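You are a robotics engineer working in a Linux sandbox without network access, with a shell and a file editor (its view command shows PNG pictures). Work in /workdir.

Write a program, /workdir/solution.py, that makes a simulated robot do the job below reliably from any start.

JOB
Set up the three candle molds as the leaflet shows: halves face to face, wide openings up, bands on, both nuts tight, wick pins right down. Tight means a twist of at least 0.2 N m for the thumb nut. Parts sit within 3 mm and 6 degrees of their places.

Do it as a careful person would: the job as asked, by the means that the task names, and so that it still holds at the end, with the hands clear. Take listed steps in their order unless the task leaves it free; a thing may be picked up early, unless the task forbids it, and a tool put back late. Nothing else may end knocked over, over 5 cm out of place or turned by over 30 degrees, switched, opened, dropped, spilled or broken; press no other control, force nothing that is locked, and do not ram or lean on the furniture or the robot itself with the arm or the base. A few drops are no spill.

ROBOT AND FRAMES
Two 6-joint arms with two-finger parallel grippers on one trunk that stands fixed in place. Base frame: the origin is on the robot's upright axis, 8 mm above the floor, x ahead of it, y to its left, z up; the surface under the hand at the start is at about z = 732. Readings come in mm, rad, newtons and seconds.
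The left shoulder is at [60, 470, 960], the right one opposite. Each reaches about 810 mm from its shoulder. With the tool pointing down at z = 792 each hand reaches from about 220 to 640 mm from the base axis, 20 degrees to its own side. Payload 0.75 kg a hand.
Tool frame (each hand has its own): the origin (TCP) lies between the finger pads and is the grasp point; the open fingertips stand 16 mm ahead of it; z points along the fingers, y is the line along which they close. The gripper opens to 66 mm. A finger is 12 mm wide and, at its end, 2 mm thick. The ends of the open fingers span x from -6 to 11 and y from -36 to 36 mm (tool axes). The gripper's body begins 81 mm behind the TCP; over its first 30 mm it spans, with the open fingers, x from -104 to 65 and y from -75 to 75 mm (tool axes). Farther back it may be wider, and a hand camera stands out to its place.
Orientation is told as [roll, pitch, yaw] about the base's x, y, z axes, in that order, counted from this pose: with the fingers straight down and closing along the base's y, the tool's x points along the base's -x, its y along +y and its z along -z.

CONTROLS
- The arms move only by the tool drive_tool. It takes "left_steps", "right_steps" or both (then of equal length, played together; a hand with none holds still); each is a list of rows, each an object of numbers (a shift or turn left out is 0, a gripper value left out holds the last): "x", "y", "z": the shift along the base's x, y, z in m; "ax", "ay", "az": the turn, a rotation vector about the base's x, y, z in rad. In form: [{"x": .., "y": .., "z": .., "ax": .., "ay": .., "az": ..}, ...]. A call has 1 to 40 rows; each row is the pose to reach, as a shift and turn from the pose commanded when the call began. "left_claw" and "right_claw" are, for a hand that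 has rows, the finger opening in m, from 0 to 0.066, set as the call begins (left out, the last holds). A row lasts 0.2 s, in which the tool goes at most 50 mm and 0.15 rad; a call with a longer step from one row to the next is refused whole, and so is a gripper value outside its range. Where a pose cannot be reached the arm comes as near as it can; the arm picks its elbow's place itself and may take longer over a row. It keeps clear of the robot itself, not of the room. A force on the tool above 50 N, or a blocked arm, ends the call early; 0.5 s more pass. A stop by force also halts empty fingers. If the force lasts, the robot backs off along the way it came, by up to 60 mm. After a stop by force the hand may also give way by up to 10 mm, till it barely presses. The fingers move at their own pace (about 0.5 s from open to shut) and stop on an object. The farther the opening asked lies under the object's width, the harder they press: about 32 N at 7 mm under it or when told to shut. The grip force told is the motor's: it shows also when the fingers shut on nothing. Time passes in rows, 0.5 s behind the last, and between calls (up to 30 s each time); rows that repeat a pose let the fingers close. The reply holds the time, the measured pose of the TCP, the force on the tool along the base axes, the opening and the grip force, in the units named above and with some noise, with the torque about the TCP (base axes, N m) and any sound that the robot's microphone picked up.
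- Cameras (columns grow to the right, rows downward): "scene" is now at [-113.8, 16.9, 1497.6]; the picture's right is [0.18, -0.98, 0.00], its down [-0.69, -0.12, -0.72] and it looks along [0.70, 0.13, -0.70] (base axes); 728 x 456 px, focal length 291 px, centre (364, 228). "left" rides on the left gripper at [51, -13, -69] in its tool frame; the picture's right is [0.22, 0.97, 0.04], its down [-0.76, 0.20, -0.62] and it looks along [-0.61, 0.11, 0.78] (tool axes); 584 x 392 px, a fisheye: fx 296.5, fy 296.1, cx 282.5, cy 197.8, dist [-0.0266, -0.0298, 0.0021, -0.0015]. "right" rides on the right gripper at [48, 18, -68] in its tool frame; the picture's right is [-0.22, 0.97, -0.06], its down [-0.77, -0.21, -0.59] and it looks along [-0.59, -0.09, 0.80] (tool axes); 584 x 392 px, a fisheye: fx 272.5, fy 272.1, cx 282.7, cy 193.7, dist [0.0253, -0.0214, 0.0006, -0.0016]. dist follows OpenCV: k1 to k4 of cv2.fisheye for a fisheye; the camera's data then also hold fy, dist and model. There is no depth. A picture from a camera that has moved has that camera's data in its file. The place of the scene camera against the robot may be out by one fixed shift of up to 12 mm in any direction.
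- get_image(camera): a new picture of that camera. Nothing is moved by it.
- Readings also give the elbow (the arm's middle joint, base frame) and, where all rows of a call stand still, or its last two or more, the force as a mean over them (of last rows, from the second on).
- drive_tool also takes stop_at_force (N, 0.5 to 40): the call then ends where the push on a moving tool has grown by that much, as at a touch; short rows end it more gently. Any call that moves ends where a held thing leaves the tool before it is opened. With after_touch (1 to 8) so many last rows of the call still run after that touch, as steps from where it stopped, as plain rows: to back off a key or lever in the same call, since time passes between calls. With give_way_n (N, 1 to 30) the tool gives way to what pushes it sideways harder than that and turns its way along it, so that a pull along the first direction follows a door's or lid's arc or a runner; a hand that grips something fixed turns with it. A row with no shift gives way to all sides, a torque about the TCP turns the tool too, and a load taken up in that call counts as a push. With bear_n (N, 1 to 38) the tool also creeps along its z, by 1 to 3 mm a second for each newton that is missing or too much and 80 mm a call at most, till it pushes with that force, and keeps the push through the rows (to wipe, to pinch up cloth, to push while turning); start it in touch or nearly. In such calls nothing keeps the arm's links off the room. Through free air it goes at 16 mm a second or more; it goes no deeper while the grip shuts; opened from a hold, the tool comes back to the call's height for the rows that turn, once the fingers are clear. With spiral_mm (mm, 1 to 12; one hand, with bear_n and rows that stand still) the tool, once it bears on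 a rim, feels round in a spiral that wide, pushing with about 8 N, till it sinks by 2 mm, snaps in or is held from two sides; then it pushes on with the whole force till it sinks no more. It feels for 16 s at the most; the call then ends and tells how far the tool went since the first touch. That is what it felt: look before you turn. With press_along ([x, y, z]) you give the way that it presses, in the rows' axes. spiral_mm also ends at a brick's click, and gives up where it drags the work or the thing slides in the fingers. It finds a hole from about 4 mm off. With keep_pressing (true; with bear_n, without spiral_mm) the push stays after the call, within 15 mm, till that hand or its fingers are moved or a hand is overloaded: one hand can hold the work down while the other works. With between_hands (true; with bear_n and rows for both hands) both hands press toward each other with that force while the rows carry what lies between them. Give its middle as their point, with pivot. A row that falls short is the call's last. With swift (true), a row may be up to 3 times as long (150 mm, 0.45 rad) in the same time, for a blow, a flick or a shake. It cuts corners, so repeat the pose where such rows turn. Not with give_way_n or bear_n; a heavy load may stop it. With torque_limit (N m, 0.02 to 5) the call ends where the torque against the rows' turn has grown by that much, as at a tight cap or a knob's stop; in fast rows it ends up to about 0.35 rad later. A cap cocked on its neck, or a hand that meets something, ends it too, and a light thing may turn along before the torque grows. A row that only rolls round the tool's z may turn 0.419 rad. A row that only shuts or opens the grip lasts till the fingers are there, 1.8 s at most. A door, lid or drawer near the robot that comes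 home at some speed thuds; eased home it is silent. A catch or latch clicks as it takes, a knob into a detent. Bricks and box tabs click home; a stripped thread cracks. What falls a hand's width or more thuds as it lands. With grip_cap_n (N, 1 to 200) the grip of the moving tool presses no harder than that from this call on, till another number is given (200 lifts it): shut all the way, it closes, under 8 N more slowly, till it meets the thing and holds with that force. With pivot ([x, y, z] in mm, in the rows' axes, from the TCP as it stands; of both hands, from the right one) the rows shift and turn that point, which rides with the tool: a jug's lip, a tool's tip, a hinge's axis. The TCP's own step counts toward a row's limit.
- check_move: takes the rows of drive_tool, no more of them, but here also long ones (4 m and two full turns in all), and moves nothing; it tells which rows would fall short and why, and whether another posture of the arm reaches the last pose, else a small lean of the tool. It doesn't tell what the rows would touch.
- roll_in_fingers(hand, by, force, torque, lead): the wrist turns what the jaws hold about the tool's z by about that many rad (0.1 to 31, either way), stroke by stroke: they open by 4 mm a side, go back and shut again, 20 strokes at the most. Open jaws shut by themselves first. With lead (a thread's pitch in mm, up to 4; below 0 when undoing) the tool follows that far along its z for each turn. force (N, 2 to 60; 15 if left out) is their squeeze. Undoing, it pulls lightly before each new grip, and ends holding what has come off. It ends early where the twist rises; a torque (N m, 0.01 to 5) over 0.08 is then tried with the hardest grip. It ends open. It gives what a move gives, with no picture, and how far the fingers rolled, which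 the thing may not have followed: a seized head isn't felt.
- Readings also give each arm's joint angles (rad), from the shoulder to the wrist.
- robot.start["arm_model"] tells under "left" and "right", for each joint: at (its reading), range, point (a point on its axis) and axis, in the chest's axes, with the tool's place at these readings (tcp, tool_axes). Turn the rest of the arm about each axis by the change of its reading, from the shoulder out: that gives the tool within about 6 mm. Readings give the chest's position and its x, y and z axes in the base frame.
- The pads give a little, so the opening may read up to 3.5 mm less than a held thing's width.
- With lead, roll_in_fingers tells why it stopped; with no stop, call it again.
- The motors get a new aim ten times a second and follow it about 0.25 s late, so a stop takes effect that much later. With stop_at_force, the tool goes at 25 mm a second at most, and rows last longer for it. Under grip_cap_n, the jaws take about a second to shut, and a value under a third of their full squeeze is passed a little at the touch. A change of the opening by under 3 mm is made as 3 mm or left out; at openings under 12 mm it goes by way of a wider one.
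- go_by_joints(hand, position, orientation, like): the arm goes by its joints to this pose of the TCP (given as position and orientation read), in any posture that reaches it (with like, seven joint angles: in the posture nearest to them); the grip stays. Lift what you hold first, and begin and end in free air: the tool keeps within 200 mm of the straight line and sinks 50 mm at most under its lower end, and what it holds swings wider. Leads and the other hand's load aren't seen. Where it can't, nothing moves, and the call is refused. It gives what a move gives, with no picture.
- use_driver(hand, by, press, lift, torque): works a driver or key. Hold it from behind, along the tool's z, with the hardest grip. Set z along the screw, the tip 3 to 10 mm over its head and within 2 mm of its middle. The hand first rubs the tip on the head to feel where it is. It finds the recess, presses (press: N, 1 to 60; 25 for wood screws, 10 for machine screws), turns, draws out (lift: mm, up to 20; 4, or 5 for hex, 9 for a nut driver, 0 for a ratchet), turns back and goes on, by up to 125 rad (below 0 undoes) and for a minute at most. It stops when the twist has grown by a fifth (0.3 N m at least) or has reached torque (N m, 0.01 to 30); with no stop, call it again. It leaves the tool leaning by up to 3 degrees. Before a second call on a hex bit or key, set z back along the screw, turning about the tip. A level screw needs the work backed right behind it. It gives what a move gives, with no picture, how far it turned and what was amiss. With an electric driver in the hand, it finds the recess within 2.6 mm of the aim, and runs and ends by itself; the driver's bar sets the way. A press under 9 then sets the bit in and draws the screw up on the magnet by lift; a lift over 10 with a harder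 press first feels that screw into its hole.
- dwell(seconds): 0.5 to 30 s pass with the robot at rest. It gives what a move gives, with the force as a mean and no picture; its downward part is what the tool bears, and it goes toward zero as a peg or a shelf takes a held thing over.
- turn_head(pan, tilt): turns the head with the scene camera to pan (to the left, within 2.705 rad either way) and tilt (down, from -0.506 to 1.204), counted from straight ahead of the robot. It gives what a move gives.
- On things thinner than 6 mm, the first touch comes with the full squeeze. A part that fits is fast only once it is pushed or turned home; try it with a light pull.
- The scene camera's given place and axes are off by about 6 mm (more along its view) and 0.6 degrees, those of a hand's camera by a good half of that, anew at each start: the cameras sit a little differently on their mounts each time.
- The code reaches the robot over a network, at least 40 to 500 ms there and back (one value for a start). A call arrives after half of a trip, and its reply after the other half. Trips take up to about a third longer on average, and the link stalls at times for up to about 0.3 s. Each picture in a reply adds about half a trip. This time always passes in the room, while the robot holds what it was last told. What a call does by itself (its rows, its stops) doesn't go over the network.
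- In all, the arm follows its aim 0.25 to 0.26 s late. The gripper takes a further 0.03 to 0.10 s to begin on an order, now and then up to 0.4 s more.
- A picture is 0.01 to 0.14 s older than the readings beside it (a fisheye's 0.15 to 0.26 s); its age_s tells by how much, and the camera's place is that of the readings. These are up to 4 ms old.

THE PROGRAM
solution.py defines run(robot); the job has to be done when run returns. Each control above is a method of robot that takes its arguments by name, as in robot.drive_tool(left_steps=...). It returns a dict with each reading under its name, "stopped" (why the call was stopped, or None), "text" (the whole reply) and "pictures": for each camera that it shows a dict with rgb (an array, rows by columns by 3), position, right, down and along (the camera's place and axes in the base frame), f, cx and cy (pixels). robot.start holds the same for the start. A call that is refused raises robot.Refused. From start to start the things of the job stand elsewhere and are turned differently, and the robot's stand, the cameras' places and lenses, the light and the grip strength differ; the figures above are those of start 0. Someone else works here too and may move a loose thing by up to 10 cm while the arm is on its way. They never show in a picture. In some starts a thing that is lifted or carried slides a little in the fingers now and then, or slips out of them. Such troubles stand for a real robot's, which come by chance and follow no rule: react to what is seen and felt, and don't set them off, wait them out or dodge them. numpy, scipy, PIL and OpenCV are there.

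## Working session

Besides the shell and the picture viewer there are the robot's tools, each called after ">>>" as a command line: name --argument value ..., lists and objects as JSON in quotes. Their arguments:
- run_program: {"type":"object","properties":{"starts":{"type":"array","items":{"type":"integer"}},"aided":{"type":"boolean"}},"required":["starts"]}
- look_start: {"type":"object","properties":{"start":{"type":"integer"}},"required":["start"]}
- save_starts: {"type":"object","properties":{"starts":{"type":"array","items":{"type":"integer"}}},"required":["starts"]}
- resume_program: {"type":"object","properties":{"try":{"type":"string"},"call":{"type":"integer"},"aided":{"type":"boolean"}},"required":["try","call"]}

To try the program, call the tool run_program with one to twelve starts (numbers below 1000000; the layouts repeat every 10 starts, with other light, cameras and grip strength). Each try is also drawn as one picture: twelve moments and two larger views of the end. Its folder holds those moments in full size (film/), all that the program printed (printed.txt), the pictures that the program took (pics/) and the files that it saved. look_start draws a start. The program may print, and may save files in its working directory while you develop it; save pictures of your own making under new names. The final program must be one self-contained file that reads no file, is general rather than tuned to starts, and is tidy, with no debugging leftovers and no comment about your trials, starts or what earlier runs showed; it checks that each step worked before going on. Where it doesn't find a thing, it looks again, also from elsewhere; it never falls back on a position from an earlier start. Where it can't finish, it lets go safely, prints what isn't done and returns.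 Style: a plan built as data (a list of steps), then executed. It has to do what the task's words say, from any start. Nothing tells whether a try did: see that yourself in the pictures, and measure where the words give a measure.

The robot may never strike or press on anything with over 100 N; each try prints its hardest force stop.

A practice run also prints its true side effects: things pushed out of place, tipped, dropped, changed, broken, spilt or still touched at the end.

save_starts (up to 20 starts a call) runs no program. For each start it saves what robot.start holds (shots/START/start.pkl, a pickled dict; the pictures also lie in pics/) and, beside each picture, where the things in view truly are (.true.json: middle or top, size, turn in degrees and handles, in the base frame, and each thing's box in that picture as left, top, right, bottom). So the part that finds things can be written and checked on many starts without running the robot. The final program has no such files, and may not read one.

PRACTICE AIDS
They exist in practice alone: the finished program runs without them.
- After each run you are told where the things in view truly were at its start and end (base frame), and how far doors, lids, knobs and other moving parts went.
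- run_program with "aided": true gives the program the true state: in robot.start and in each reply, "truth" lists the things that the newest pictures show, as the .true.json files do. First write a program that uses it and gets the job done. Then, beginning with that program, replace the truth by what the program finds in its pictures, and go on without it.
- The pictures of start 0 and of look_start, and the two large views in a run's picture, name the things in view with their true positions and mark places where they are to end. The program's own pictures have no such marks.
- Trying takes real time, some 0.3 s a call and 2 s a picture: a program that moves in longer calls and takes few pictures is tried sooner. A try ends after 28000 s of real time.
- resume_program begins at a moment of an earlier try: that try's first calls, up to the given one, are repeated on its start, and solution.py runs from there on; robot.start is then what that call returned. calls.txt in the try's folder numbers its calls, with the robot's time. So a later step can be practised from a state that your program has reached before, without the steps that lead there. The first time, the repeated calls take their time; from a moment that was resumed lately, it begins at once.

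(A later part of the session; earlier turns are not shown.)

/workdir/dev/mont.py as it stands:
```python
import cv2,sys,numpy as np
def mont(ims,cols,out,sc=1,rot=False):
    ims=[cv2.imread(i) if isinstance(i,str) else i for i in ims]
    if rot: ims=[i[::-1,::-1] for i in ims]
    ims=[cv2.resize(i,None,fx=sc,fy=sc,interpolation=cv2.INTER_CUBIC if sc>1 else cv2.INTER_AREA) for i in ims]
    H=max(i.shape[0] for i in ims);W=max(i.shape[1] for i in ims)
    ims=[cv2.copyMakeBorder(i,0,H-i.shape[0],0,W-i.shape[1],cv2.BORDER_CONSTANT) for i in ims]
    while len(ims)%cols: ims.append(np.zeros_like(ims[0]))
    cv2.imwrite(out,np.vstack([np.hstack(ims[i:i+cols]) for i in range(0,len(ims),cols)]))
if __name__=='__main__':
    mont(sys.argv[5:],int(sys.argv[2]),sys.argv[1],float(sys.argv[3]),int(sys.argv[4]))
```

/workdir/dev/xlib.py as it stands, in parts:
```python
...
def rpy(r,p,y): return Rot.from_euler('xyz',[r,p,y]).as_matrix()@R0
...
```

View /workdir/v/a.png

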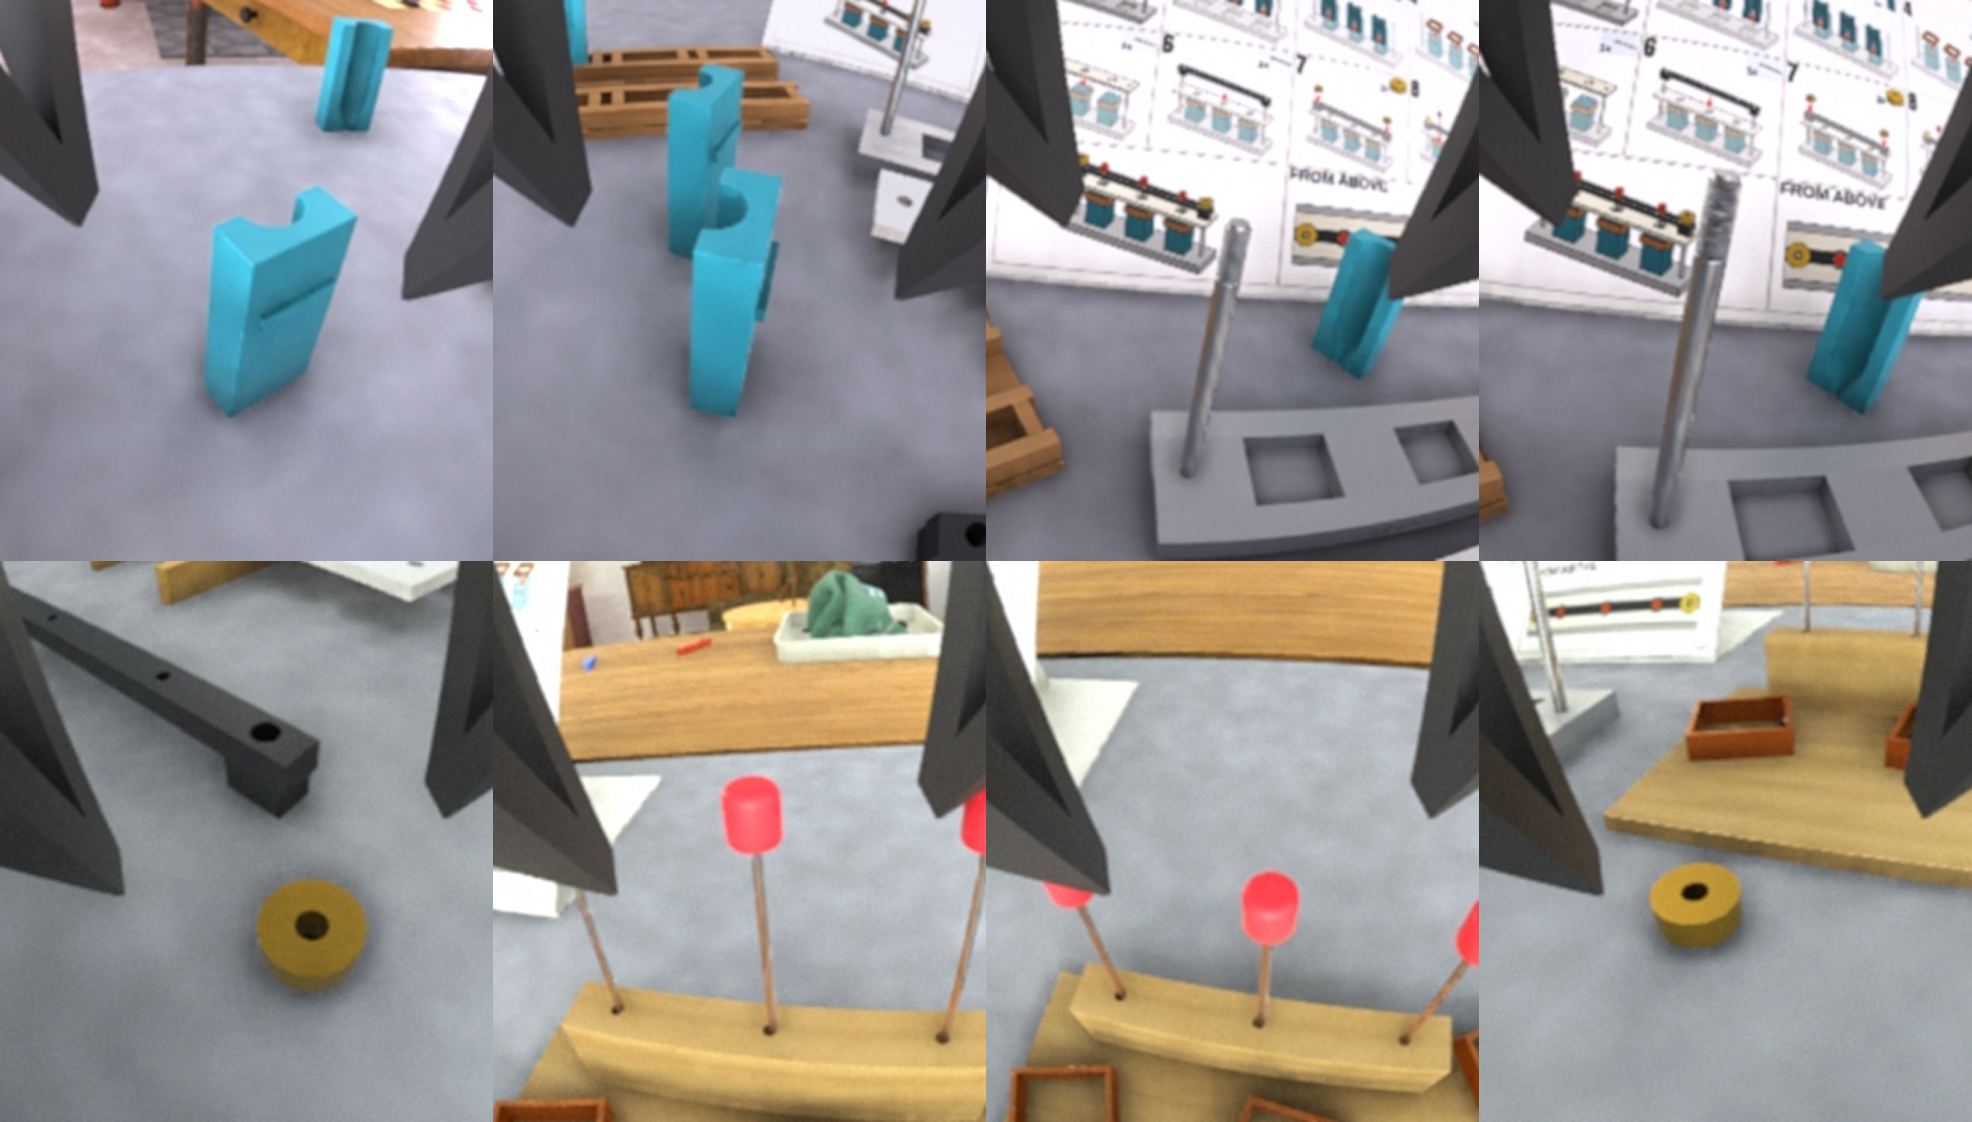

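```bash
cd /workdir; cat > dev/data.py <<'E'
import pickle,numpy as np
def shots(run):
    L=pickle.load(open(f'/workdir/runs/{run}/log.pkl','rb')); last=None; out=[]
    for n,k,o in L:
        if 'left_position' in o: last=o
        for c,p in o['pictures'].items(): out.append((c,p,last))
    return out,L[0][2].get('truth')
E
python3 - <<'E'
import sys,cv2,numpy as np
sys.path.insert(0,'dev')
from data import *; from mont import mont
S,T=shots('008_start0'); ims=[]
for w in (66,35):
    P=[(p['rgb'],r['right_gripper_width']) for c,p,r in S if c=='right' and abs(r['right_gripper_width']-w)<2]
    print([p[1] for p in P])
    im=np.mean([p[0] for p in P],0)[...,::-1]
    im=cv2.resize(np.clip(im*2,0,255).astype('u1'),None,fx=2.5,fy=2.5,interpolation=cv2.INTER_CUBIC); ims.append(im)
mont(ims,1,'v/a.png')
E
```

```text
[66.0, 66.0, 66.0, 66.0, 66.0, 66.0, 66.0, 66.0, 66.0, 66.0, 65.7, 65.7, 65.7, 65.7, 65.7, 65.7, 65.7, 65.7, 65.7, 65.7, 65.7, 65.7, 65.7]
[35.0, 34.7, 34.7]
```

View /workdir/v/a.png

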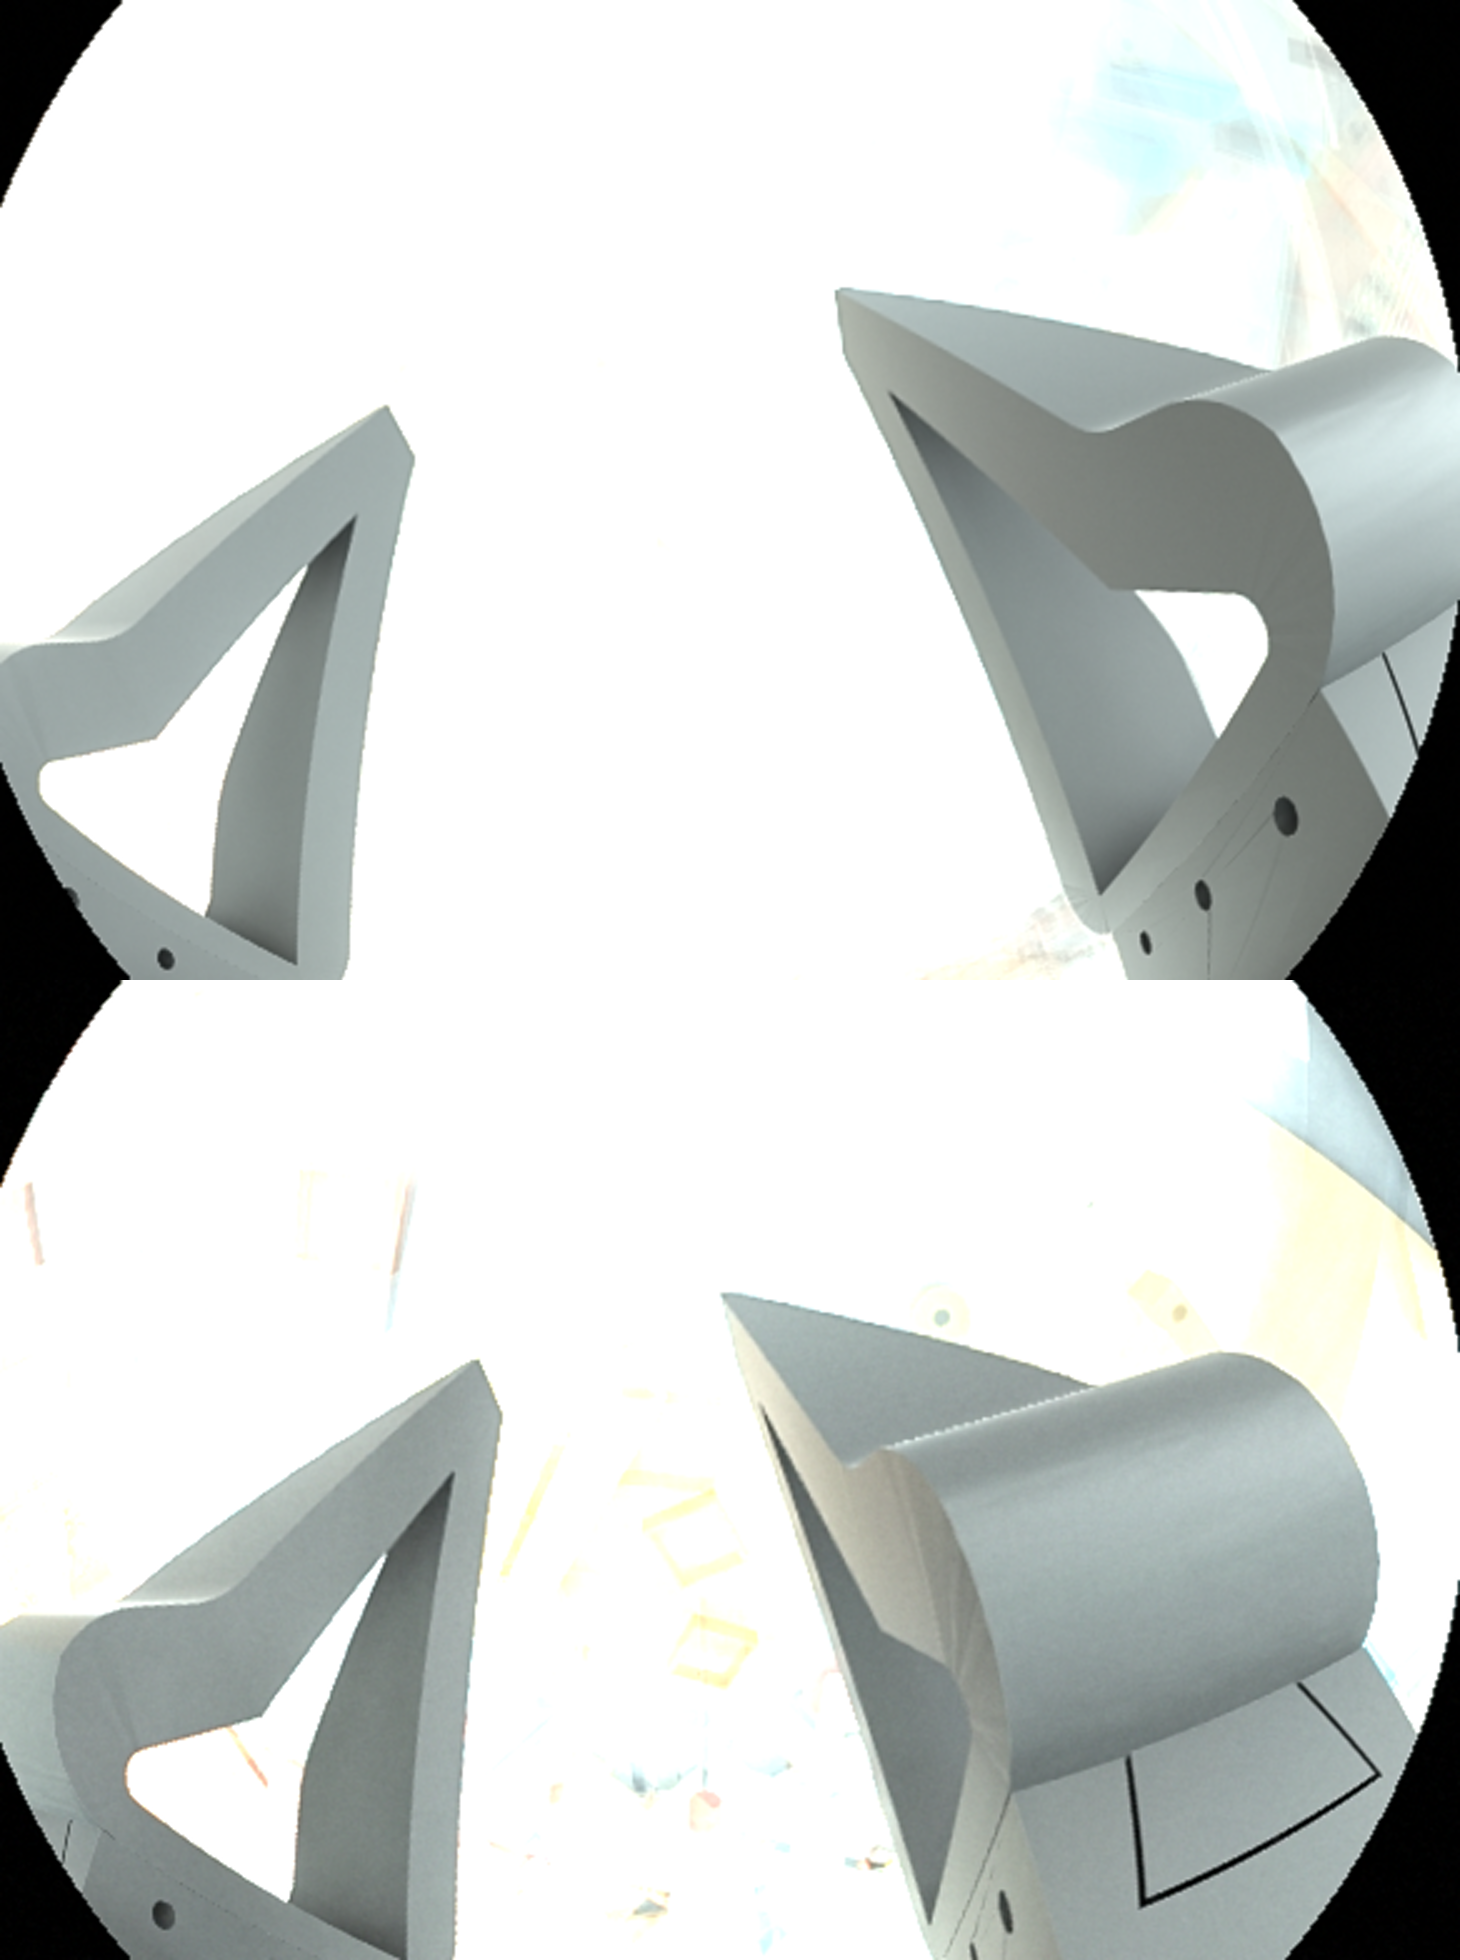

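```bash
cd /workdir; python3 - <<'E'
import sys,cv2,numpy as np
sys.path.insert(0,'dev')
from data import *; from xlib import *
from scipy.optimize import least_squares
np.set_printoptions(precision=2,suppress=True,linewidth=220)
S,T=shots('008_start0')
c,p,r=[s for s in S if s[0]=='right'][0]
R=rpy(*r['right_orientation']); C=R.T@(p['position']-r['right_position']); M=R.T@np.array([p['right'],p['down'],p['along']]).T
def ray(u,v):
    K=np.array([[p['f'],0,p['cx']],[0,p['fy'],p['cy']],[0,0,1]])
    n=cv2.fisheye.undistortPoints(np.array([[[(u+.5)/2.5-.5,(v+.5)/2.5-.5]]]),K,p['dist'])[0,0]
    d=M@np.r_[n,1]; return d/np.linalg.norm(d)
ys=[-32.93,32.93,-17.4,17.4]
O={'tipA':[(387,406),(837,290),(478,380),(722,314)],'tipB':[(414,458),(844,353),(502,434),None],'apex':[(357,514),(888,390),(454,490),(760,422)],'knee':[(156,738),(1112,588),(262,736),(882,650)],'wbase':[(297,964),(1101,893),(407,980),(931,942)],'neck':[(122,634),(1090,432),(225,614),(848,487)]}
print(C)
for k,o in O.items():
    f=lambda x:np.concatenate([np.cross(ray(*uv),np.array([x[0],y+np.sign(y)*x[1]+x[3],x[2]])-C) for uv,y in zip(o,ys) if uv])
    s=least_squares(f,[0,0,0,0]); print(k,s.x,np.abs(s.fun).max().round(2))
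    if k=='knee': yo=s.x[1]+s.x[3]
def onp(uv,y): d=ray(*uv); return C+d*(y-C[1])/d[1]
for uv in (1070,905),(1100,933),(1130,422),(1190,400),(1240,408),(1280,440),(1315,505),(1333,590),(1322,685): print(uv,onp(uv,32.93+yo))
for t in (15,20,25): print(t,[onp(uv,17.4+yo+t)[[0,2]] for uv in ((1228,373),(1300,405),(1355,480),(1379,580),(1365,668))])
n1=np.cross(ray(845,289),ray(1272,370)); n2=np.cross(ray(730,313),ray(1097,406))
for z in (16,0,-20,-40):
    print(z,np.linalg.solve([n1[:2],n2[:2]],[n1@(C-[0,32.93,z]),n2@(C-[0,17.4,z])]))
E
```

```text
[ 47.62  18.22 -68.3 ]
tipA [12.25  0.2  15.8  -0.52] 0.19
tipB [ 2.13  0.47 16.79 -0.87] 0.07
apex [ 5.45  2.18 -0.84 -0.91] 0.34
knee [ 14.35   5.97 -43.2   -0.57] 0.13
wbase [-13.77   7.5  -55.08  -0.84] 0.13
neck [ 23.02   5.53 -38.02  -0.35] 0.06
(1070, 905) [-19.73  38.33 -54.04]
(1100, 933) [-13.7   38.33 -58.81]
(1130, 422) [ 26.04  38.33 -41.77]
(1190, 400) [ 30.25  38.33 -46.39]
(1240, 408) [ 31.92  38.33 -49.78]
(1280, 440) [ 32.14  38.33 -52.49]
(1315, 505) [ 31.09  38.33 -55.3 ]
(1333, 590) [ 28.94  38.33 -57.8 ]
(1322, 685) [ 25.26  38.33 -59.66]
15 [array([ 33.33, -49.12]), array([ 34.45, -53.44]), array([ 33.71, -56.99]), array([ 31.55, -59.73]), array([ 28.43, -61.15])]
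20 [array([ 29.68, -44.23]), array([ 31.09, -49.64]), array([ 30.16, -54.11]), array([ 27.44, -57.54]), array([ 23.53, -59.32])]
25 [array([ 26.03, -39.33]), array([ 27.73, -45.85]), array([ 26.61, -51.22]), array([ 23.34, -55.36]), array([ 18.63, -57.49])]
16 [12.1   0.94]
0 [15.5  7.6]
-20 [19.75 15.92]
-40 [24.   24.25]
```

```bash
cd /workdir; mkdir -p src; cat > src/a_geometry.py <<'E'
import itertools

import cv2
import numpy as np
from scipy import ndimage
from scipy.spatial import ConvexHull

# --------------------------------------------------------------------------
# Poses (4 x 4 matrices, mm) and arm kinematics
# --------------------------------------------------------------------------

DEG = np.pi / 180
X, Y, Z = np.eye(3)
HANDS = ("left", "right")
TOOL_DOWN = np.diag([-1.0, 1.0, -1.0])
norm = np.linalg.norm


def unit(v):
    v = np.asarray(v, float)
    return v / np.maximum(norm(v, axis=-1, keepdims=True), 1e-12)


def rot(vector):
    return cv2.Rodrigues(np.array(vector, float))[0]


def rotvec(R):
    axis = np.array([R[2, 1] - R[1, 2], R[0, 2] - R[2, 0], R[1, 0] - R[0, 1]]) / 2
    sine, cosine = norm(axis), (np.trace(R) - 1) / 2
    if sine < 1e-6:
        return axis if cosine > 0 else np.pi * unit((R + np.eye(3))[np.argmax(np.diag(R))])
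    return axis / sine * np.arctan2(sine, cosine)


def skew(v):
    return np.array([[0, -v[2], v[1]], [v[2], 0, -v[0]], [-v[1], v[0], 0]])


def pose(p=(0, 0, 0), R=None):
    T = np.eye(4)
    T[:3, 3] = p
    if R is not None:
        T[:3, :3] = R
    return T


def inverse(T):
    return pose(-T[:3, 3] @ T[:3, :3], T[:3, :3].T)


def apply(T, points):
    return np.asarray(points, float) @ T[:3, :3].T + T[:3, 3]


def shifted(T, by):
    return pose(T[:3, 3] + by, T[:3, :3])


def turned(T, vector, about):
    R = rot(vector)
    return pose(about - R @ about, R) @ T


def exp(step):
    return pose(step[:3], rot(step[3:6]))


def log(T):
    return np.r_[T[:3, 3], rotvec(T[:3, :3])]


def adjoint(T):
    A = np.zeros((6, 6))
    A[:3, :3] = A[3:, 3:] = T[:3, :3]
    A[:3, 3:] = skew(T[:3, 3]) @ T[:3, :3]
    return A


def spread(mm, degrees):
    """Covariance of a pose from its standard deviations."""
    return np.diag(np.r_[np.ones(3) * mm, np.ones(3) * degrees * DEG] ** 2)


def angle(u, v):
    return np.arccos(np.clip(unit(u) @ unit(v), -1, 1))


def heading(v):
    return np.arctan2(v[1], v[0])


def wrap(a, period=2 * np.pi):
    return (a + period / 2) % period - period / 2


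def ramp(value, low, high):
    return np.clip((value - low) / (high - low), 0, 1)


def read_pose(reply, side):
    roll, pitch, yaw = reply[side + "_orientation"]
    return pose(reply[side + "_position"], rot(yaw * Z) @ rot(pitch * Y) @ rot(roll * X) @ TOOL_DOWN)


class Linkage:
    """Waist, shoulder, elbow, forearm roll, wrist pitch and tool roll of one arm."""

    AXES = (Z, Y, Y, Z, Y, Z)

    def __init__(self, start, side):
        model = start["arm_model"][side]
        points = np.array(model["point"])
        self.shoulder = points[1] + np.round(start["chest position"])
        self.upper = norm(points[3] - points[1])
        self.fore = norm(points[5] - points[3])
        self.hand = norm(model["tcp"] - points[5])
        self.bend = angle(points[3] - points[1], Z) - model["at"][1]
        self.limits = np.delete(model["range"], 2, axis=0)
        self.links = [0 * Z, self.upper * rot(self.bend * Y) @ Z, self.fore * Z, 0 * Z, 0 * Z, self.hand * Z]

    def chain(self, q):
        """The tool pose, the joints' places and the joints' axes."""
        p, R = self.shoulder, np.eye(3)
        places, axes = [], []
        for value, axis, link in zip(q, self.AXES, self.links):
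            places.append(p)
            axes.append(R @ axis)
            R = R @ rot(value * axis)
            p = p + R @ link
        return pose(p, R), np.array(places), np.array(axes)

    def forward(self, q):
        return self.chain(q)[0]

    def joints(self, T):
        """Elbow-up joint angles for a tool pose; a pose out of reach gives a straight elbow."""
        wrist = T[:3, 3] - self.hand * T[:3, 2] - self.shoulder
        span = max(norm(wrist), 50.0)
        slope = angle(wrist, Z)
        a, b = self.upper, self.fore
        upper = slope - np.arccos(min(1, (a * a + span * span - b * b) / (2 * a * span)))
        fore = slope + np.arccos(min(1, (b * b + span * span - a * a) / (2 * b * span)))
        M = (rot(heading(wrist) * Z) @ rot(fore * Y)).T @ T[:3, :3]
        return np.array([heading(wrist), upper - self.bend, fore - upper + self.bend,
                         heading(M[:, 2]), angle(M[:, 2], Z), np.arctan2(M[2, 1], -M[2, 0])])

    def slack(self, q):
        """How far (rad) the joints are from their ends, a straight elbow and a straight wrist."""
        return min((q - self.limits[:, 0]).min(), (self.limits[:, 1] - q).min(),
                   q[2] - self.bend - 0.15, q[4] - 0.08)
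E
cat > src/b_shapes.py <<'E'
# --------------------------------------------------------------------------
# Shapes of the parts (for a kit whose base is 300 long) and of the hand
# --------------------------------------------------------------------------

DIM = dict(bl=150, bw=36, bh=18, pitch=84, sx=22, sy=20, stud=135, sr=4, st=148, tr=3.7,
           hx=21, hy=9.5, hh=90, hr=11, pl=150, pw=26, pt=8, ph=10, ps=5, ppitch=84, pstud=135,
           gl=150, gw=8, gh=26, gf=14, g0=123, g1=147, gs=5, gp=2.5, gpitch=84, gstud=135,
           dx=25, dy=23, ix=22, iy=20, dh=14, nr=14, ni=4.3, nh=14, kr=7.5, kh=16, kt=138, rr=1.5)

PLAIN, BLUE, BROWN, BRASS, RED, WHITE, BLACK, HOLLOW, STEEL = range(9)


class Solid:
    """A convex body, as its corners and its bounding planes."""

    def __init__(self, corners):
        self.corners = np.array(corners, float)
        self.planes = np.unique(ConvexHull(self.corners).equations.round(5), axis=0)


def block(low, high):
    return Solid(list(itertools.product(*zip(low, high))))


class Shape:
    """A part's outline, as points along its edges, and the solids that it is made of.

    Each point has the edge's direction, the normals of the two faces that meet there,
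    a signed radius where it stands for the side of a cylinder, its length of edge and its look.
    """

    def __init__(self, look, step):
        self.look, self.step = look, step
        self.rows, self.solids = [], []

    def edge(self, p, q, first, second, look=None, radius=0.0):
        p, q = np.array(p, float), np.array(q, float)
        count = max(2, round(norm(q - p) / self.step + 0.01))
        for t in (np.arange(count) + 0.5) / count:
            self.rows.append(np.r_[p + t * (q - p), unit(q - p), first, second, radius,
                                   norm(q - p) / count, self.look if look is None else look])

    def frame(self, low, high, z, up, out=1, look=None):
        (x0, y0), (x1, y1) = low[:2], high[:2]
        self.edge((x0, y0, z), (x1, y0, z), up * Z, -out * Y, look)
        self.edge((x0, y1, z), (x1, y1, z), up * Z, out * Y, look)
        self.edge((x0, y0, z), (x0, y1, z), up * Z, -out * X, look)
        self.edge((x1, y0, z), (x1, y1, z), up * Z, out * X, look)

    def box(self, low, high, solid=True):
        self.frame(low, high, low[2], -1)
        self.frame(low, high, high[2], 1)
        for (x, sx), (y, sy) in itertools.product(((low[0], -1), (high[0], 1)), ((low[1], -1), (high[1], 1))):
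            self.edge((x, y, low[2]), (x, y, high[2]), sx * X, sy * Y)
        if solid:
            self.solids.append(block(low, high))

    def rim(self, centre, radius, up, out=1, look=None, arc=2 * np.pi):
        count = max(10, round(arc * radius / self.step))
        for a in (np.arange(count) + 0.5) / count * arc:
            radial = np.array([np.cos(a), np.sin(a), 0])
            self.rows.append(np.r_[centre + radius * radial, np.cross(Z, radial), up * Z, out * radial, 0,
                                   arc * radius / count, self.look if look is None else look])

    def rod(self, x, z0, z1, radius, look=None):
        for side in (-1, 1):
            self.edge((x, 0, z0), (x, 0, z1), 0 * Z, 0 * Z, look, side * radius)
        self.solids.append(Solid([(x + radius * np.cos(a), radius * np.sin(a), z)
                                  for a in np.arange(10) * np.pi / 5 for z in (z0, z1)]))

    def erase(self, where):
        self.rows = [row for row in self.rows if not where(*row[:3])]

    def done(self):
        rows = np.array(self.rows)
        self.points, self.along, self.first, self.second = (rows[:, i:i + 3] for i in (0, 3, 6, 9))
        self.radius, self.length, self.looks = rows[:, 12], rows[:, 13], rows[:, 14].astype(int)
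        self.corners = np.vstack([solid.corners for solid in self.solids] or [self.points])
        self.low, self.high = self.corners.min(0), self.corners.max(0)
        self.middle = (self.low + self.high) / 2
        return self


def base_shape(d):
    shape = Shape(PLAIN, 5)
    shape.box((-d['bl'], -d['bw'], 0), (d['bl'], d['bw'], d['bh']))
    shape.erase(lambda x, y, z: z == 0)
    for x in (-d['pitch'], 0, d['pitch']):
        shape.frame((x - d['sx'], -d['sy']), (x + d['sx'], d['sy']), d['bh'], 1, -1, HOLLOW)
    for x in (-d['stud'], d['stud']):
        shape.rod(x, d['bh'], 126, d['sr'], STEEL)
        shape.rod(x, 126, d['st'], d['tr'], STEEL)
    return shape.done()


def half_shape(d):
    shape = Shape(BLUE, 3)
    shape.box((-d['hx'], -d['hy'], 0), (d['hx'], d['hy'], d['hh']))
    shape.erase(lambda x, y, z: z > 89 and y < 0 and abs(x) < 11.5)
    shape.rim((0, -d['hy'], d['hh']), d['hr'], 1, -1, PLAIN, np.pi)
    for x in (-d['hr'], d['hr']):
        shape.edge((x, -d['hy'], 30), (x, -d['hy'], 89), -Y, -Y, PLAIN)
    shape.solids.append(block((-16, d['hy'], 62), (16, d['hy'] + 3, 66)))
    return shape.done()


def band_shape(d):
    shape = Shape(BROWN, 4)
    x, y, ix, iy, h = d['dx'], d['dy'], d['ix'], d['iy'], d['dh']
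    shape.box((-x, -y, 0), (x, y, h), solid=False)
    shape.frame((-ix, -iy), (ix, iy), h, 1, -1)
    shape.frame((-ix, -iy), (ix, iy), 0, -1, -1)
    for side in (-1, 1):
        shape.solids += [block((-x, side * iy, 0), (x, side * y, h)), block((side * ix, -y, 0), (side * x, y, h))]
    return shape.done()


def plate_shape(d):
    shape = Shape(WHITE, 5)
    shape.box((-d['pl'], -d['pw'], 0), (d['pl'], d['pw'], d['pt']))
    shape.step = 2.5
    for x, radius in ((-d['pstud'], d['ps']), (-d['ppitch'], d['ph']), (0, d['ph']), (d['ppitch'], d['ph']), (d['pstud'], d['ps'])):
        shape.rim((x, 0, d['pt']), radius, 1, -1, HOLLOW)
    return shape.done()


def bridge_shape(d):
    shape = Shape(BLACK, 4)
    shape.box((-d['gl'], -d['gw'], d['gf']), (d['gl'], d['gw'], d['gh']))
    shape.box((d['g0'], -d['gw'], 0), (d['g1'], d['gw'], d['gf']))
    shape.box((-d['g1'], -d['gw'], 0), (-d['g0'], d['gw'], d['gf']))
    shape.erase(lambda x, y, z: z == d['gf'] and 122 < abs(x) < 149)
    for x, radius in ((-d['gstud'], d['gs']), (-d['gpitch'], d['gp']), (0, d['gp']), (d['gpitch'], d['gp']), (d['gstud'], d['gs'])):
        shape.rim((x, 0, d['gh']), radius, 1, -1, PLAIN)
    return shape.done()


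def nut_shape(d):
    shape = Shape(BRASS, 2.5)
    shape.rod(0, 0, d['nh'], d['nr'])
    for z, up in ((0, -1), (d['nh'], 1)):
        shape.rim((0, 0, z), d['nr'], up)
        shape.rim((0, 0, z), d['ni'], up, -1, PLAIN)
    return shape.done()


def pin_shape(d):
    shape = Shape(RED, 2.5)
    shape.rod(0, d['kt'] - d['kh'], d['kt'], d['kr'])
    shape.rim((0, 0, d['kt'] - d['kh']), d['kr'], -1)
    shape.rim((0, 0, d['kt']), d['kr'], 1)
    shape.rod(0, 0, d['kt'] - d['kh'], d['rr'], PLAIN)
    return shape.done()


MAKERS = dict(base=base_shape, half=half_shape, band=band_shape, plate=plate_shape, bridge=bridge_shape, nut=nut_shape, pin=pin_shape)
SHAPES = {k: f(DIM) for k, f in MAKERS.items()}

# One finger in the tool frame, y counted outward from its gripping edge.
FINGER_FACE = np.array([(19.0, 5.5, -38.0), (8.2, 0.2, 15.8), (-1.9, 0.2, 16.6), (-22.0, 7.3, -54.0)])
FINGER = (
    [(8.2, 0, 16), (-2, 0, 16.5), (8.2, 2, 16), (-2, 2, 16.5), (20, 5.5, -40), (20, 25, -40),
     (-22, 7, -54), (-18, 25, -40), (-18, 7, -81), (-18, 27, -81), (21, 7, -81), (21, 27, -81)],
    [(x, y, z) for y in (6, 26) for x, z in ((19, -38), (26.5, -44), (28, -51), (25, -58), (19, -61))],
)
FINGERS = {side: [Solid(np.array(piece) * (1, side, 1)) for piece in FINGER] for side in (-1, 1)}


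def fingers_shape(opening):
    """The outline of both gripping faces."""
    shape = Shape(BLACK, 2.5)
    for side in (-1, 1):
        a, b, c, d = (FINGER_FACE + (0, opening / 2, 0)) * (1, side, 1)
        inward = unit((0, -side, -0.1))
        shape.edge(b, c, inward, Z)
        shape.edge(c, d, inward, unit((-1, 0, 0.3)))
        shape.edge(b + (0, side * 0.8, 0), a + (0, side * 16.2, 4), unit((1, 0, 0.2)), unit((0, side, 0.42)))
    return shape.done()
E
cat > src/c_vision.py <<'E'
# --------------------------------------------------------------------------
# Pictures, and fitting a shape's outline to them
# --------------------------------------------------------------------------

# Per look: the channel that tells it (redness, yellowness, log brightness), its sign,
# the least level inside the part, and the step across an edge that counts in full.
CUES = np.array([
    (2, 0, -9, 1), (0, -1, 0.16, 0.15), (0, 1, 0.13, 0.07), (1, 1, 0.28, 0.15), (0, 1, 0.25, 0.15),
    (2, 1, -9, 0.15), (2, -1, -9, 0.2), (2, 1, -9, 0.06), (2, 0, -9, 1)])


class View:
    """One picture with its lens."""

    def __init__(self, picture):
        self.rgb = cv2.GaussianBlur(np.asarray(picture["rgb"], np.float32), (0, 0), 0.6)
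        self.focal = np.array([picture["f"], picture.get("fy", picture["f"])])
        self.centre = np.array([picture["cx"], picture["cy"]]) - 0.5
        self.lens = np.array(picture["dist"]) if picture.get("model") == "fisheye" else None
        u, _, v = np.linalg.svd(np.array([picture[k] for k in ("right", "down", "along")]).T)
        self.given = pose(picture["position"], u @ v)
        self.size = np.array(self.rgb.shape[1::-1])
        r, g, b = cv2.split(cv2.GaussianBlur(self.rgb, (0, 0), 0.6))
        self.tones = cv2.merge([(r - g) / (r + g + 12), (g - b) / (g + b + 12), np.log((r + g + b + 30) / 400)])
        self.slopes = None

    def project(self, points):
        """Pixels of points given in the camera frame."""
        flat, depth = points[..., :2], points[..., 2:]
        if self.lens is None:
            return flat / np.maximum(depth, 1e-3) * self.focal + self.centre
        radius = np.sqrt((flat * flat).sum(-1, keepdims=True)) + 1e-9
        theta = np.arctan2(radius, depth)
        t, k = np.minimum(theta, 1.2) ** 2, self.lens
        bent = theta * (1 + t * (k[0] + t * (k[1] + t * (k[2] + t * k[3]))))
        return flat * (bent / radius) * self.focal + self.centre

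    def shows(self, points, pixels, margin=4):
        inside = ((pixels > margin) & (pixels < self.size - 1 - margin)).all(-1)
        return inside & (points[..., 2] > 0.53 * norm(points, axis=-1))

    def sample(self, image, pixels):
        return cv2.remap(image, np.asarray(pixels, np.float32), None, cv2.INTER_LINEAR,
                         borderMode=cv2.BORDER_REPLICATE)

    def response(self, pixels, normals, looks):
        """How much each pixel looks like an edge of that direction and look, with some tolerance."""
        if self.slopes is None:
            soft = cv2.GaussianBlur(self.tones, (0, 0), 1.1)
            self.slopes = np.stack([cv2.Sobel(soft, -1, dx, 1 - dx, scale=0.5) for dx in (1, 0)], -1)
        col, row = np.moveaxis(np.clip(np.rint(pixels), 0, self.size - 1).astype(int), -1, 0)
        slopes = self.slopes[row, col]
        steps = -(slopes[..., 0] * normals[..., :1] + slopes[..., 1] * normals[..., 1:])
        channel, sign, _, full = np.moveaxis(CUES[looks], -1, 0)
        own = sum(steps[..., c] * (channel == c) for c in range(3)) * sign / full
        plain = np.abs(steps).max(-1) / 0.15
        strength = np.maximum(np.where(sign == 0, plain, own), 0)
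        return strength / (strength + 0.6)


def hidden(points, solids, margin=0.0, short=0.0):
    """Which points (camera frame) lie behind one of the solids, given as (solid, its pose)."""
    result = np.zeros(len(points), bool)
    if not len(points):
        return result
    ends = 1 - short / norm(points, axis=1)
    for solid, T in solids:
        normals = solid.planes[:, :3] @ T[:3, :3].T
        room = margin - solid.planes[:, 3] + normals @ T[:3, 3]
        rate = normals @ points.T + 1e-9
        cross = room[:, None] / rate
        enter = np.where(rate < 0, cross, 0).max(0)
        leave = np.where(rate > 0, cross, 9).min(0)
        result |= np.maximum(enter, 0) < np.minimum(leave, ends)
    return result


class Outline:
    """The edge points of a shape that show in a view when it lies at T in the camera frame."""

    def __init__(self, view, shape, T, screens=()):
        eye = inverse(T)[:3, 3]
        sight = unit(eye - shape.points)
        side = unit(np.cross(shape.along, sight))
        curved = shape.radius != 0
        local = shape.points + side * shape.radius[:, None]
        first, second = (sight * shape.first).sum(1), (sight * shape.second).sum(1)
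        points = apply(T, local)
        keep = np.flatnonzero((curved | (np.maximum(first, second) > 0.03)) & view.shows(points, view.project(points)))
        keep = keep[~hidden(points[keep], [(solid, T) for solid in shape.solids], -0.3)]
        keep = keep[~hidden(points[keep], screens, 0.8, 3.0)]
        self.index, self.local, points = keep, local[keep], points[keep]
        self.border = (curved | (np.minimum(first, second) < 0.03))[keep]
        looks = shape.looks[keep]
        self.looks = np.where(self.border | (looks == HOLLOW), looks, PLAIN)
        self.pixels = view.project(points)
        slide = np.stack([view.project(points + 0.01 * axis) - self.pixels for axis in T[:3, :3].T], -1) / 0.01
        along = np.einsum("nij,nj->ni", slide, shape.along[keep])
        outward = np.where(curved[:, None], side * shape.radius[:, None],
                           np.where(((first > second) | (shape.looks == HOLLOW))[:, None], shape.second, shape.first))
        self.normals = unit(along[:, ::-1] * (1, -1))
        across = np.einsum("ni,nij->nj", self.normals, slide)
        flip = np.where((across * outward[keep]).sum(1) < 0, -1.0, 1.0)[:, None]
        self.normals, across = self.normals * flip, across * flip
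        self.jacobian = np.c_[across, np.cross(self.local, across)]
        self.flow = np.concatenate([slide, np.cross(self.local[:, None], slide)], -1)
        self.length = np.minimum(norm(along, axis=1) * shape.length[keep], 10)
        self.weight = self.length * np.where((self.border | (looks == HOLLOW)) & (looks != STEEL), 1, 0.35)

    def edges(self, view, reach):
        """The likeliest edges across each point: their offsets (pixels) and their quality."""
        offsets = np.arange(-reach - 3, reach + 4)
        line = self.pixels[:, None] + offsets[:, None] * self.normals[:, None]
        beside = (self.normals[:, ::-1] * (1, -1) * np.minimum(self.length / 3, 2)[:, None])[:, None]
        rgb = sum(view.sample(view.rgb, line + k * beside) for k in (-1, 0, 1)) / 3
        slope = norm(rgb[:, 3:-1] - rgb[:, 1:-3], axis=2)
        before, here, after = slope[:, :-2], slope[:, 1:-1], slope[:, 2:]
        channel, sign, level, full = CUES[self.looks].T[..., None]
        tone = sign * np.take_along_axis(view.sample(view.tones, line), channel.astype(int)[..., None], 2)[..., 0]
        inner, outer = tone[:, 1:-5], tone[:, 5:-1]
        cue = ramp(inner, level - 0.08, level + 0.04) * (0.1 + 0.9 * ramp(inner - outer, 0, full))
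        quality = ramp(here, 2.5, 12) * np.where(sign == 0, 1, cue) * ((here >= before) & (here > after))
        rank = quality * (1 + here / (here + 40))
        best = np.argsort(-rank, axis=1)[:, :4]
        exact = offsets[3:-3] + 0.5 * (after - before) / np.maximum(2 * here - before - after, 1e-6)
        return np.take_along_axis(np.clip(exact, -99, 99), best, 1), np.take_along_axis(quality, best, 1)


class Fit:
    """A shape's pose in the camera frame, refined from a guess by pulling its outline onto edges.

    score is the share of the outline that lies on fitting edges, extent the outline's length in pixels,
    and information the inverse covariance that the picture alone gives the pose.
    """

    def __init__(self, view, shape, prior, cov, screens, start=None, reach=6):
        self.T = prior if start is None else start
        self.score = self.extent = self.surprise = 0.0
        stiffness = np.diag(np.r_[np.zeros(6), 1 / 0.25 ** 2])
        stiffness[:6, :6] = np.linalg.inv(cov)
        for width, blurs in ((reach + 3, np.geomspace(reach / 1.6, 1.2, 6)), (4, (1.5, 1.2, 1.0)), (3, (0.9, 0.8, 0.8))):
            outline = Outline(view, shape, self.T, screens)
            if len(outline.index) < 8:
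                return
            offsets, quality = outline.edges(view, width)
            J = np.c_[outline.jacobian, outline.border | (outline.looks == HOLLOW)]
            strayed = np.r_[log(inverse(prior) @ self.T), 0]
            step = np.zeros(7)
            for blur in blurs:
                pull = quality * np.exp(-0.5 * ((offsets - (J @ step)[:, None]) / blur) ** 2)
                sharp = pull ** 2 + 1e-12
                target = (sharp * offsets).sum(1) / sharp.sum(1)
                found = pull.max(1)
                weight = outline.weight * found / (found + 0.25) / 2.0
                normal, right = (J.T * weight) @ J, (J.T * weight) @ target
                step = np.linalg.solve(normal + stiffness, right - stiffness @ strayed)
            self.T = self.T @ exp(step)
        right = right - normal @ step - stiffness[6] * step[6]
        through = normal[:6, 6] / (normal[6, 6] + stiffness[6, 6])
        self.information = normal[:6, :6] - np.outer(through, normal[6, :6])
        self.gradient = right[:6] - through * right[6]
        self.extent = outline.weight.sum()
        self.score = outline.weight @ np.minimum(1.3 * found, 1) / self.extent
        strayed = log(inverse(prior) @ self.T)
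        self.surprise = strayed @ stiffness[:6, :6] @ strayed
        self.outline, self.found, self.residual = outline, found, target - J @ step

    def merit(self):
        return self.score - 0.004 * self.surprise


def match(view, shape, prior, cov, screens):
    """The best fit within what the covariance allows, trying shifts across the picture first."""
    outline = Outline(view, shape, prior, screens)
    if len(outline.index) < 8:
        return Fit(view, shape, prior, cov, screens)
    flow = outline.flow.mean(0)
    wander = flow @ cov @ flow.T + 0.25 * np.eye(2)
    gain = cov @ flow.T @ np.linalg.inv(wander)
    left = np.einsum("ni,ij,nj->n", outline.jacobian, cov - gain @ flow @ cov, outline.jacobian)
    reach = int(np.clip(2 + 1.5 * np.sqrt(left.mean()), 3, 12))
    span = min(3.5 * np.sqrt(wander.diagonal().max()), 90)
    starts = [prior]
    if span > 3.5:
        axis = np.arange(-int(span / 1.5), int(span / 1.5) + 1) * 1.5
        shifts = np.stack(np.meshgrid(axis, axis), -1)
        few = slice(None, None, 1 + len(outline.index) // 130)
        score = view.response(outline.pixels[few] + shifts[:, :, None], outline.normals[few], outline.looks[few])
        score = score @ outline.weight[few] / outline.weight[few].sum()
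        score -= 0.004 * np.einsum("abi,ij,abj->ab", shifts, np.linalg.inv(wander), shifts)
        peaks = (score == ndimage.maximum_filter(score, 3)) & (score > score.max() - 0.1)
        starts = [prior @ exp(gain @ shift) for shift in shifts[peaks][np.argsort(-score[peaks])[:4]]]
    return max((Fit(view, shape, prior, cov, screens, start, reach) for start in starts), key=Fit.merit)
E
cat > dev/load.py <<'E'
import glob,sys,types,os
os.environ.setdefault('OPENBLAS_NUM_THREADS','1')
def source(pat='*'): return '\n\n'.join(open(f).read() for f in sorted(glob.glob(f'/workdir/src/{pat}.py')))
def load(pat='*'):
    m=types.ModuleType('sol'); sys.modules['sol']=m
    for f in sorted(glob.glob(f'/workdir/src/{pat}.py')): exec(compile(open(f).read(),f,'exec'),m.__dict__)
    return m
def draw(rgb,fits,sc=2):
    import cv2,numpy as np
    im=cv2.resize(np.clip(rgb,0,255).astype('u1')[...,::-1],None,fx=sc,fy=sc,interpolation=cv2.INTER_CUBIC)
    for f in fits:
        if not hasattr(f,'outline'): continue
        for p,q in zip(f.outline.pixels,f.found):
            cv2.circle(im,tuple(np.rint(((p+.5)*sc-.5)*8).astype(int)),7,(0,255,0) if q>.4 else (0,0,255),-1,cv2.LINE_AA,3)
        cv2.putText(im,f'{f.score:.2f}',tuple((f.outline.pixels.mean(0)*sc).astype(int)),0,.45,(255,0,255),1,cv2.LINE_AA)
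    return im
E
cat > dev/fingcal.py <<'E'
import sys; sys.path.insert(0,'dev')
from load import *; load(); from sol import *
from mont import mont; import pickle
np.set_printoptions(precision=2,suppress=True,linewidth=220)
E=[];ims=[]
for s in range(20):
    d=pickle.load(open(f'shots/{s}/start.pkl','rb'))
    for h in HANDS:
        v=View(d['pictures'][h]); M=inverse(read_pose(d,h))@v.given
        A=adjoint(M); f=match(v,fingers_shape(d[h+'_gripper_width']),inverse(M),A@spread(3,.5)@A.T,[])
        E.append(np.r_[log(inverse(M)@inverse(f.T)),inverse(f.T)[:3,3]-M[:3,3],f.score]); E[-1][3:6]/=DEG
        if s in(0,5): ims.append(draw(v.rgb,[f],1.3))
E=np.array(E); print(np.sort(E[:,-1])); print(E[::2].mean(0),E[1::2].mean(0),E.std(0),sep='\n'); mont(ims,2,'v/a.png')
E
python3 dev/fingcal.py
```

```text
[0.53 0.54 0.55 0.55 0.57 0.6  0.61 0.62 0.62 0.63 0.63 0.64 0.64 0.64 0.65 0.65 0.66 0.66 0.66 0.66 0.67 0.67 0.67 0.68 0.68 0.69 0.69 0.69 0.69 0.7  0.7  0.7  0.7  0.71 0.71 0.72 0.72 0.73 0.73 0.74]
[-0.25  0.89 -3.15 -0.8  -0.5   0.08  1.11 -0.56 -3.07  0.64]
[ 1.23  0.39 -4.1  -0.54 -1.1   0.29  1.77  1.75 -3.53  0.67]
[3.74 2.21 3.1  0.68 1.78 0.56 1.93 3.92 3.15 0.05]
```

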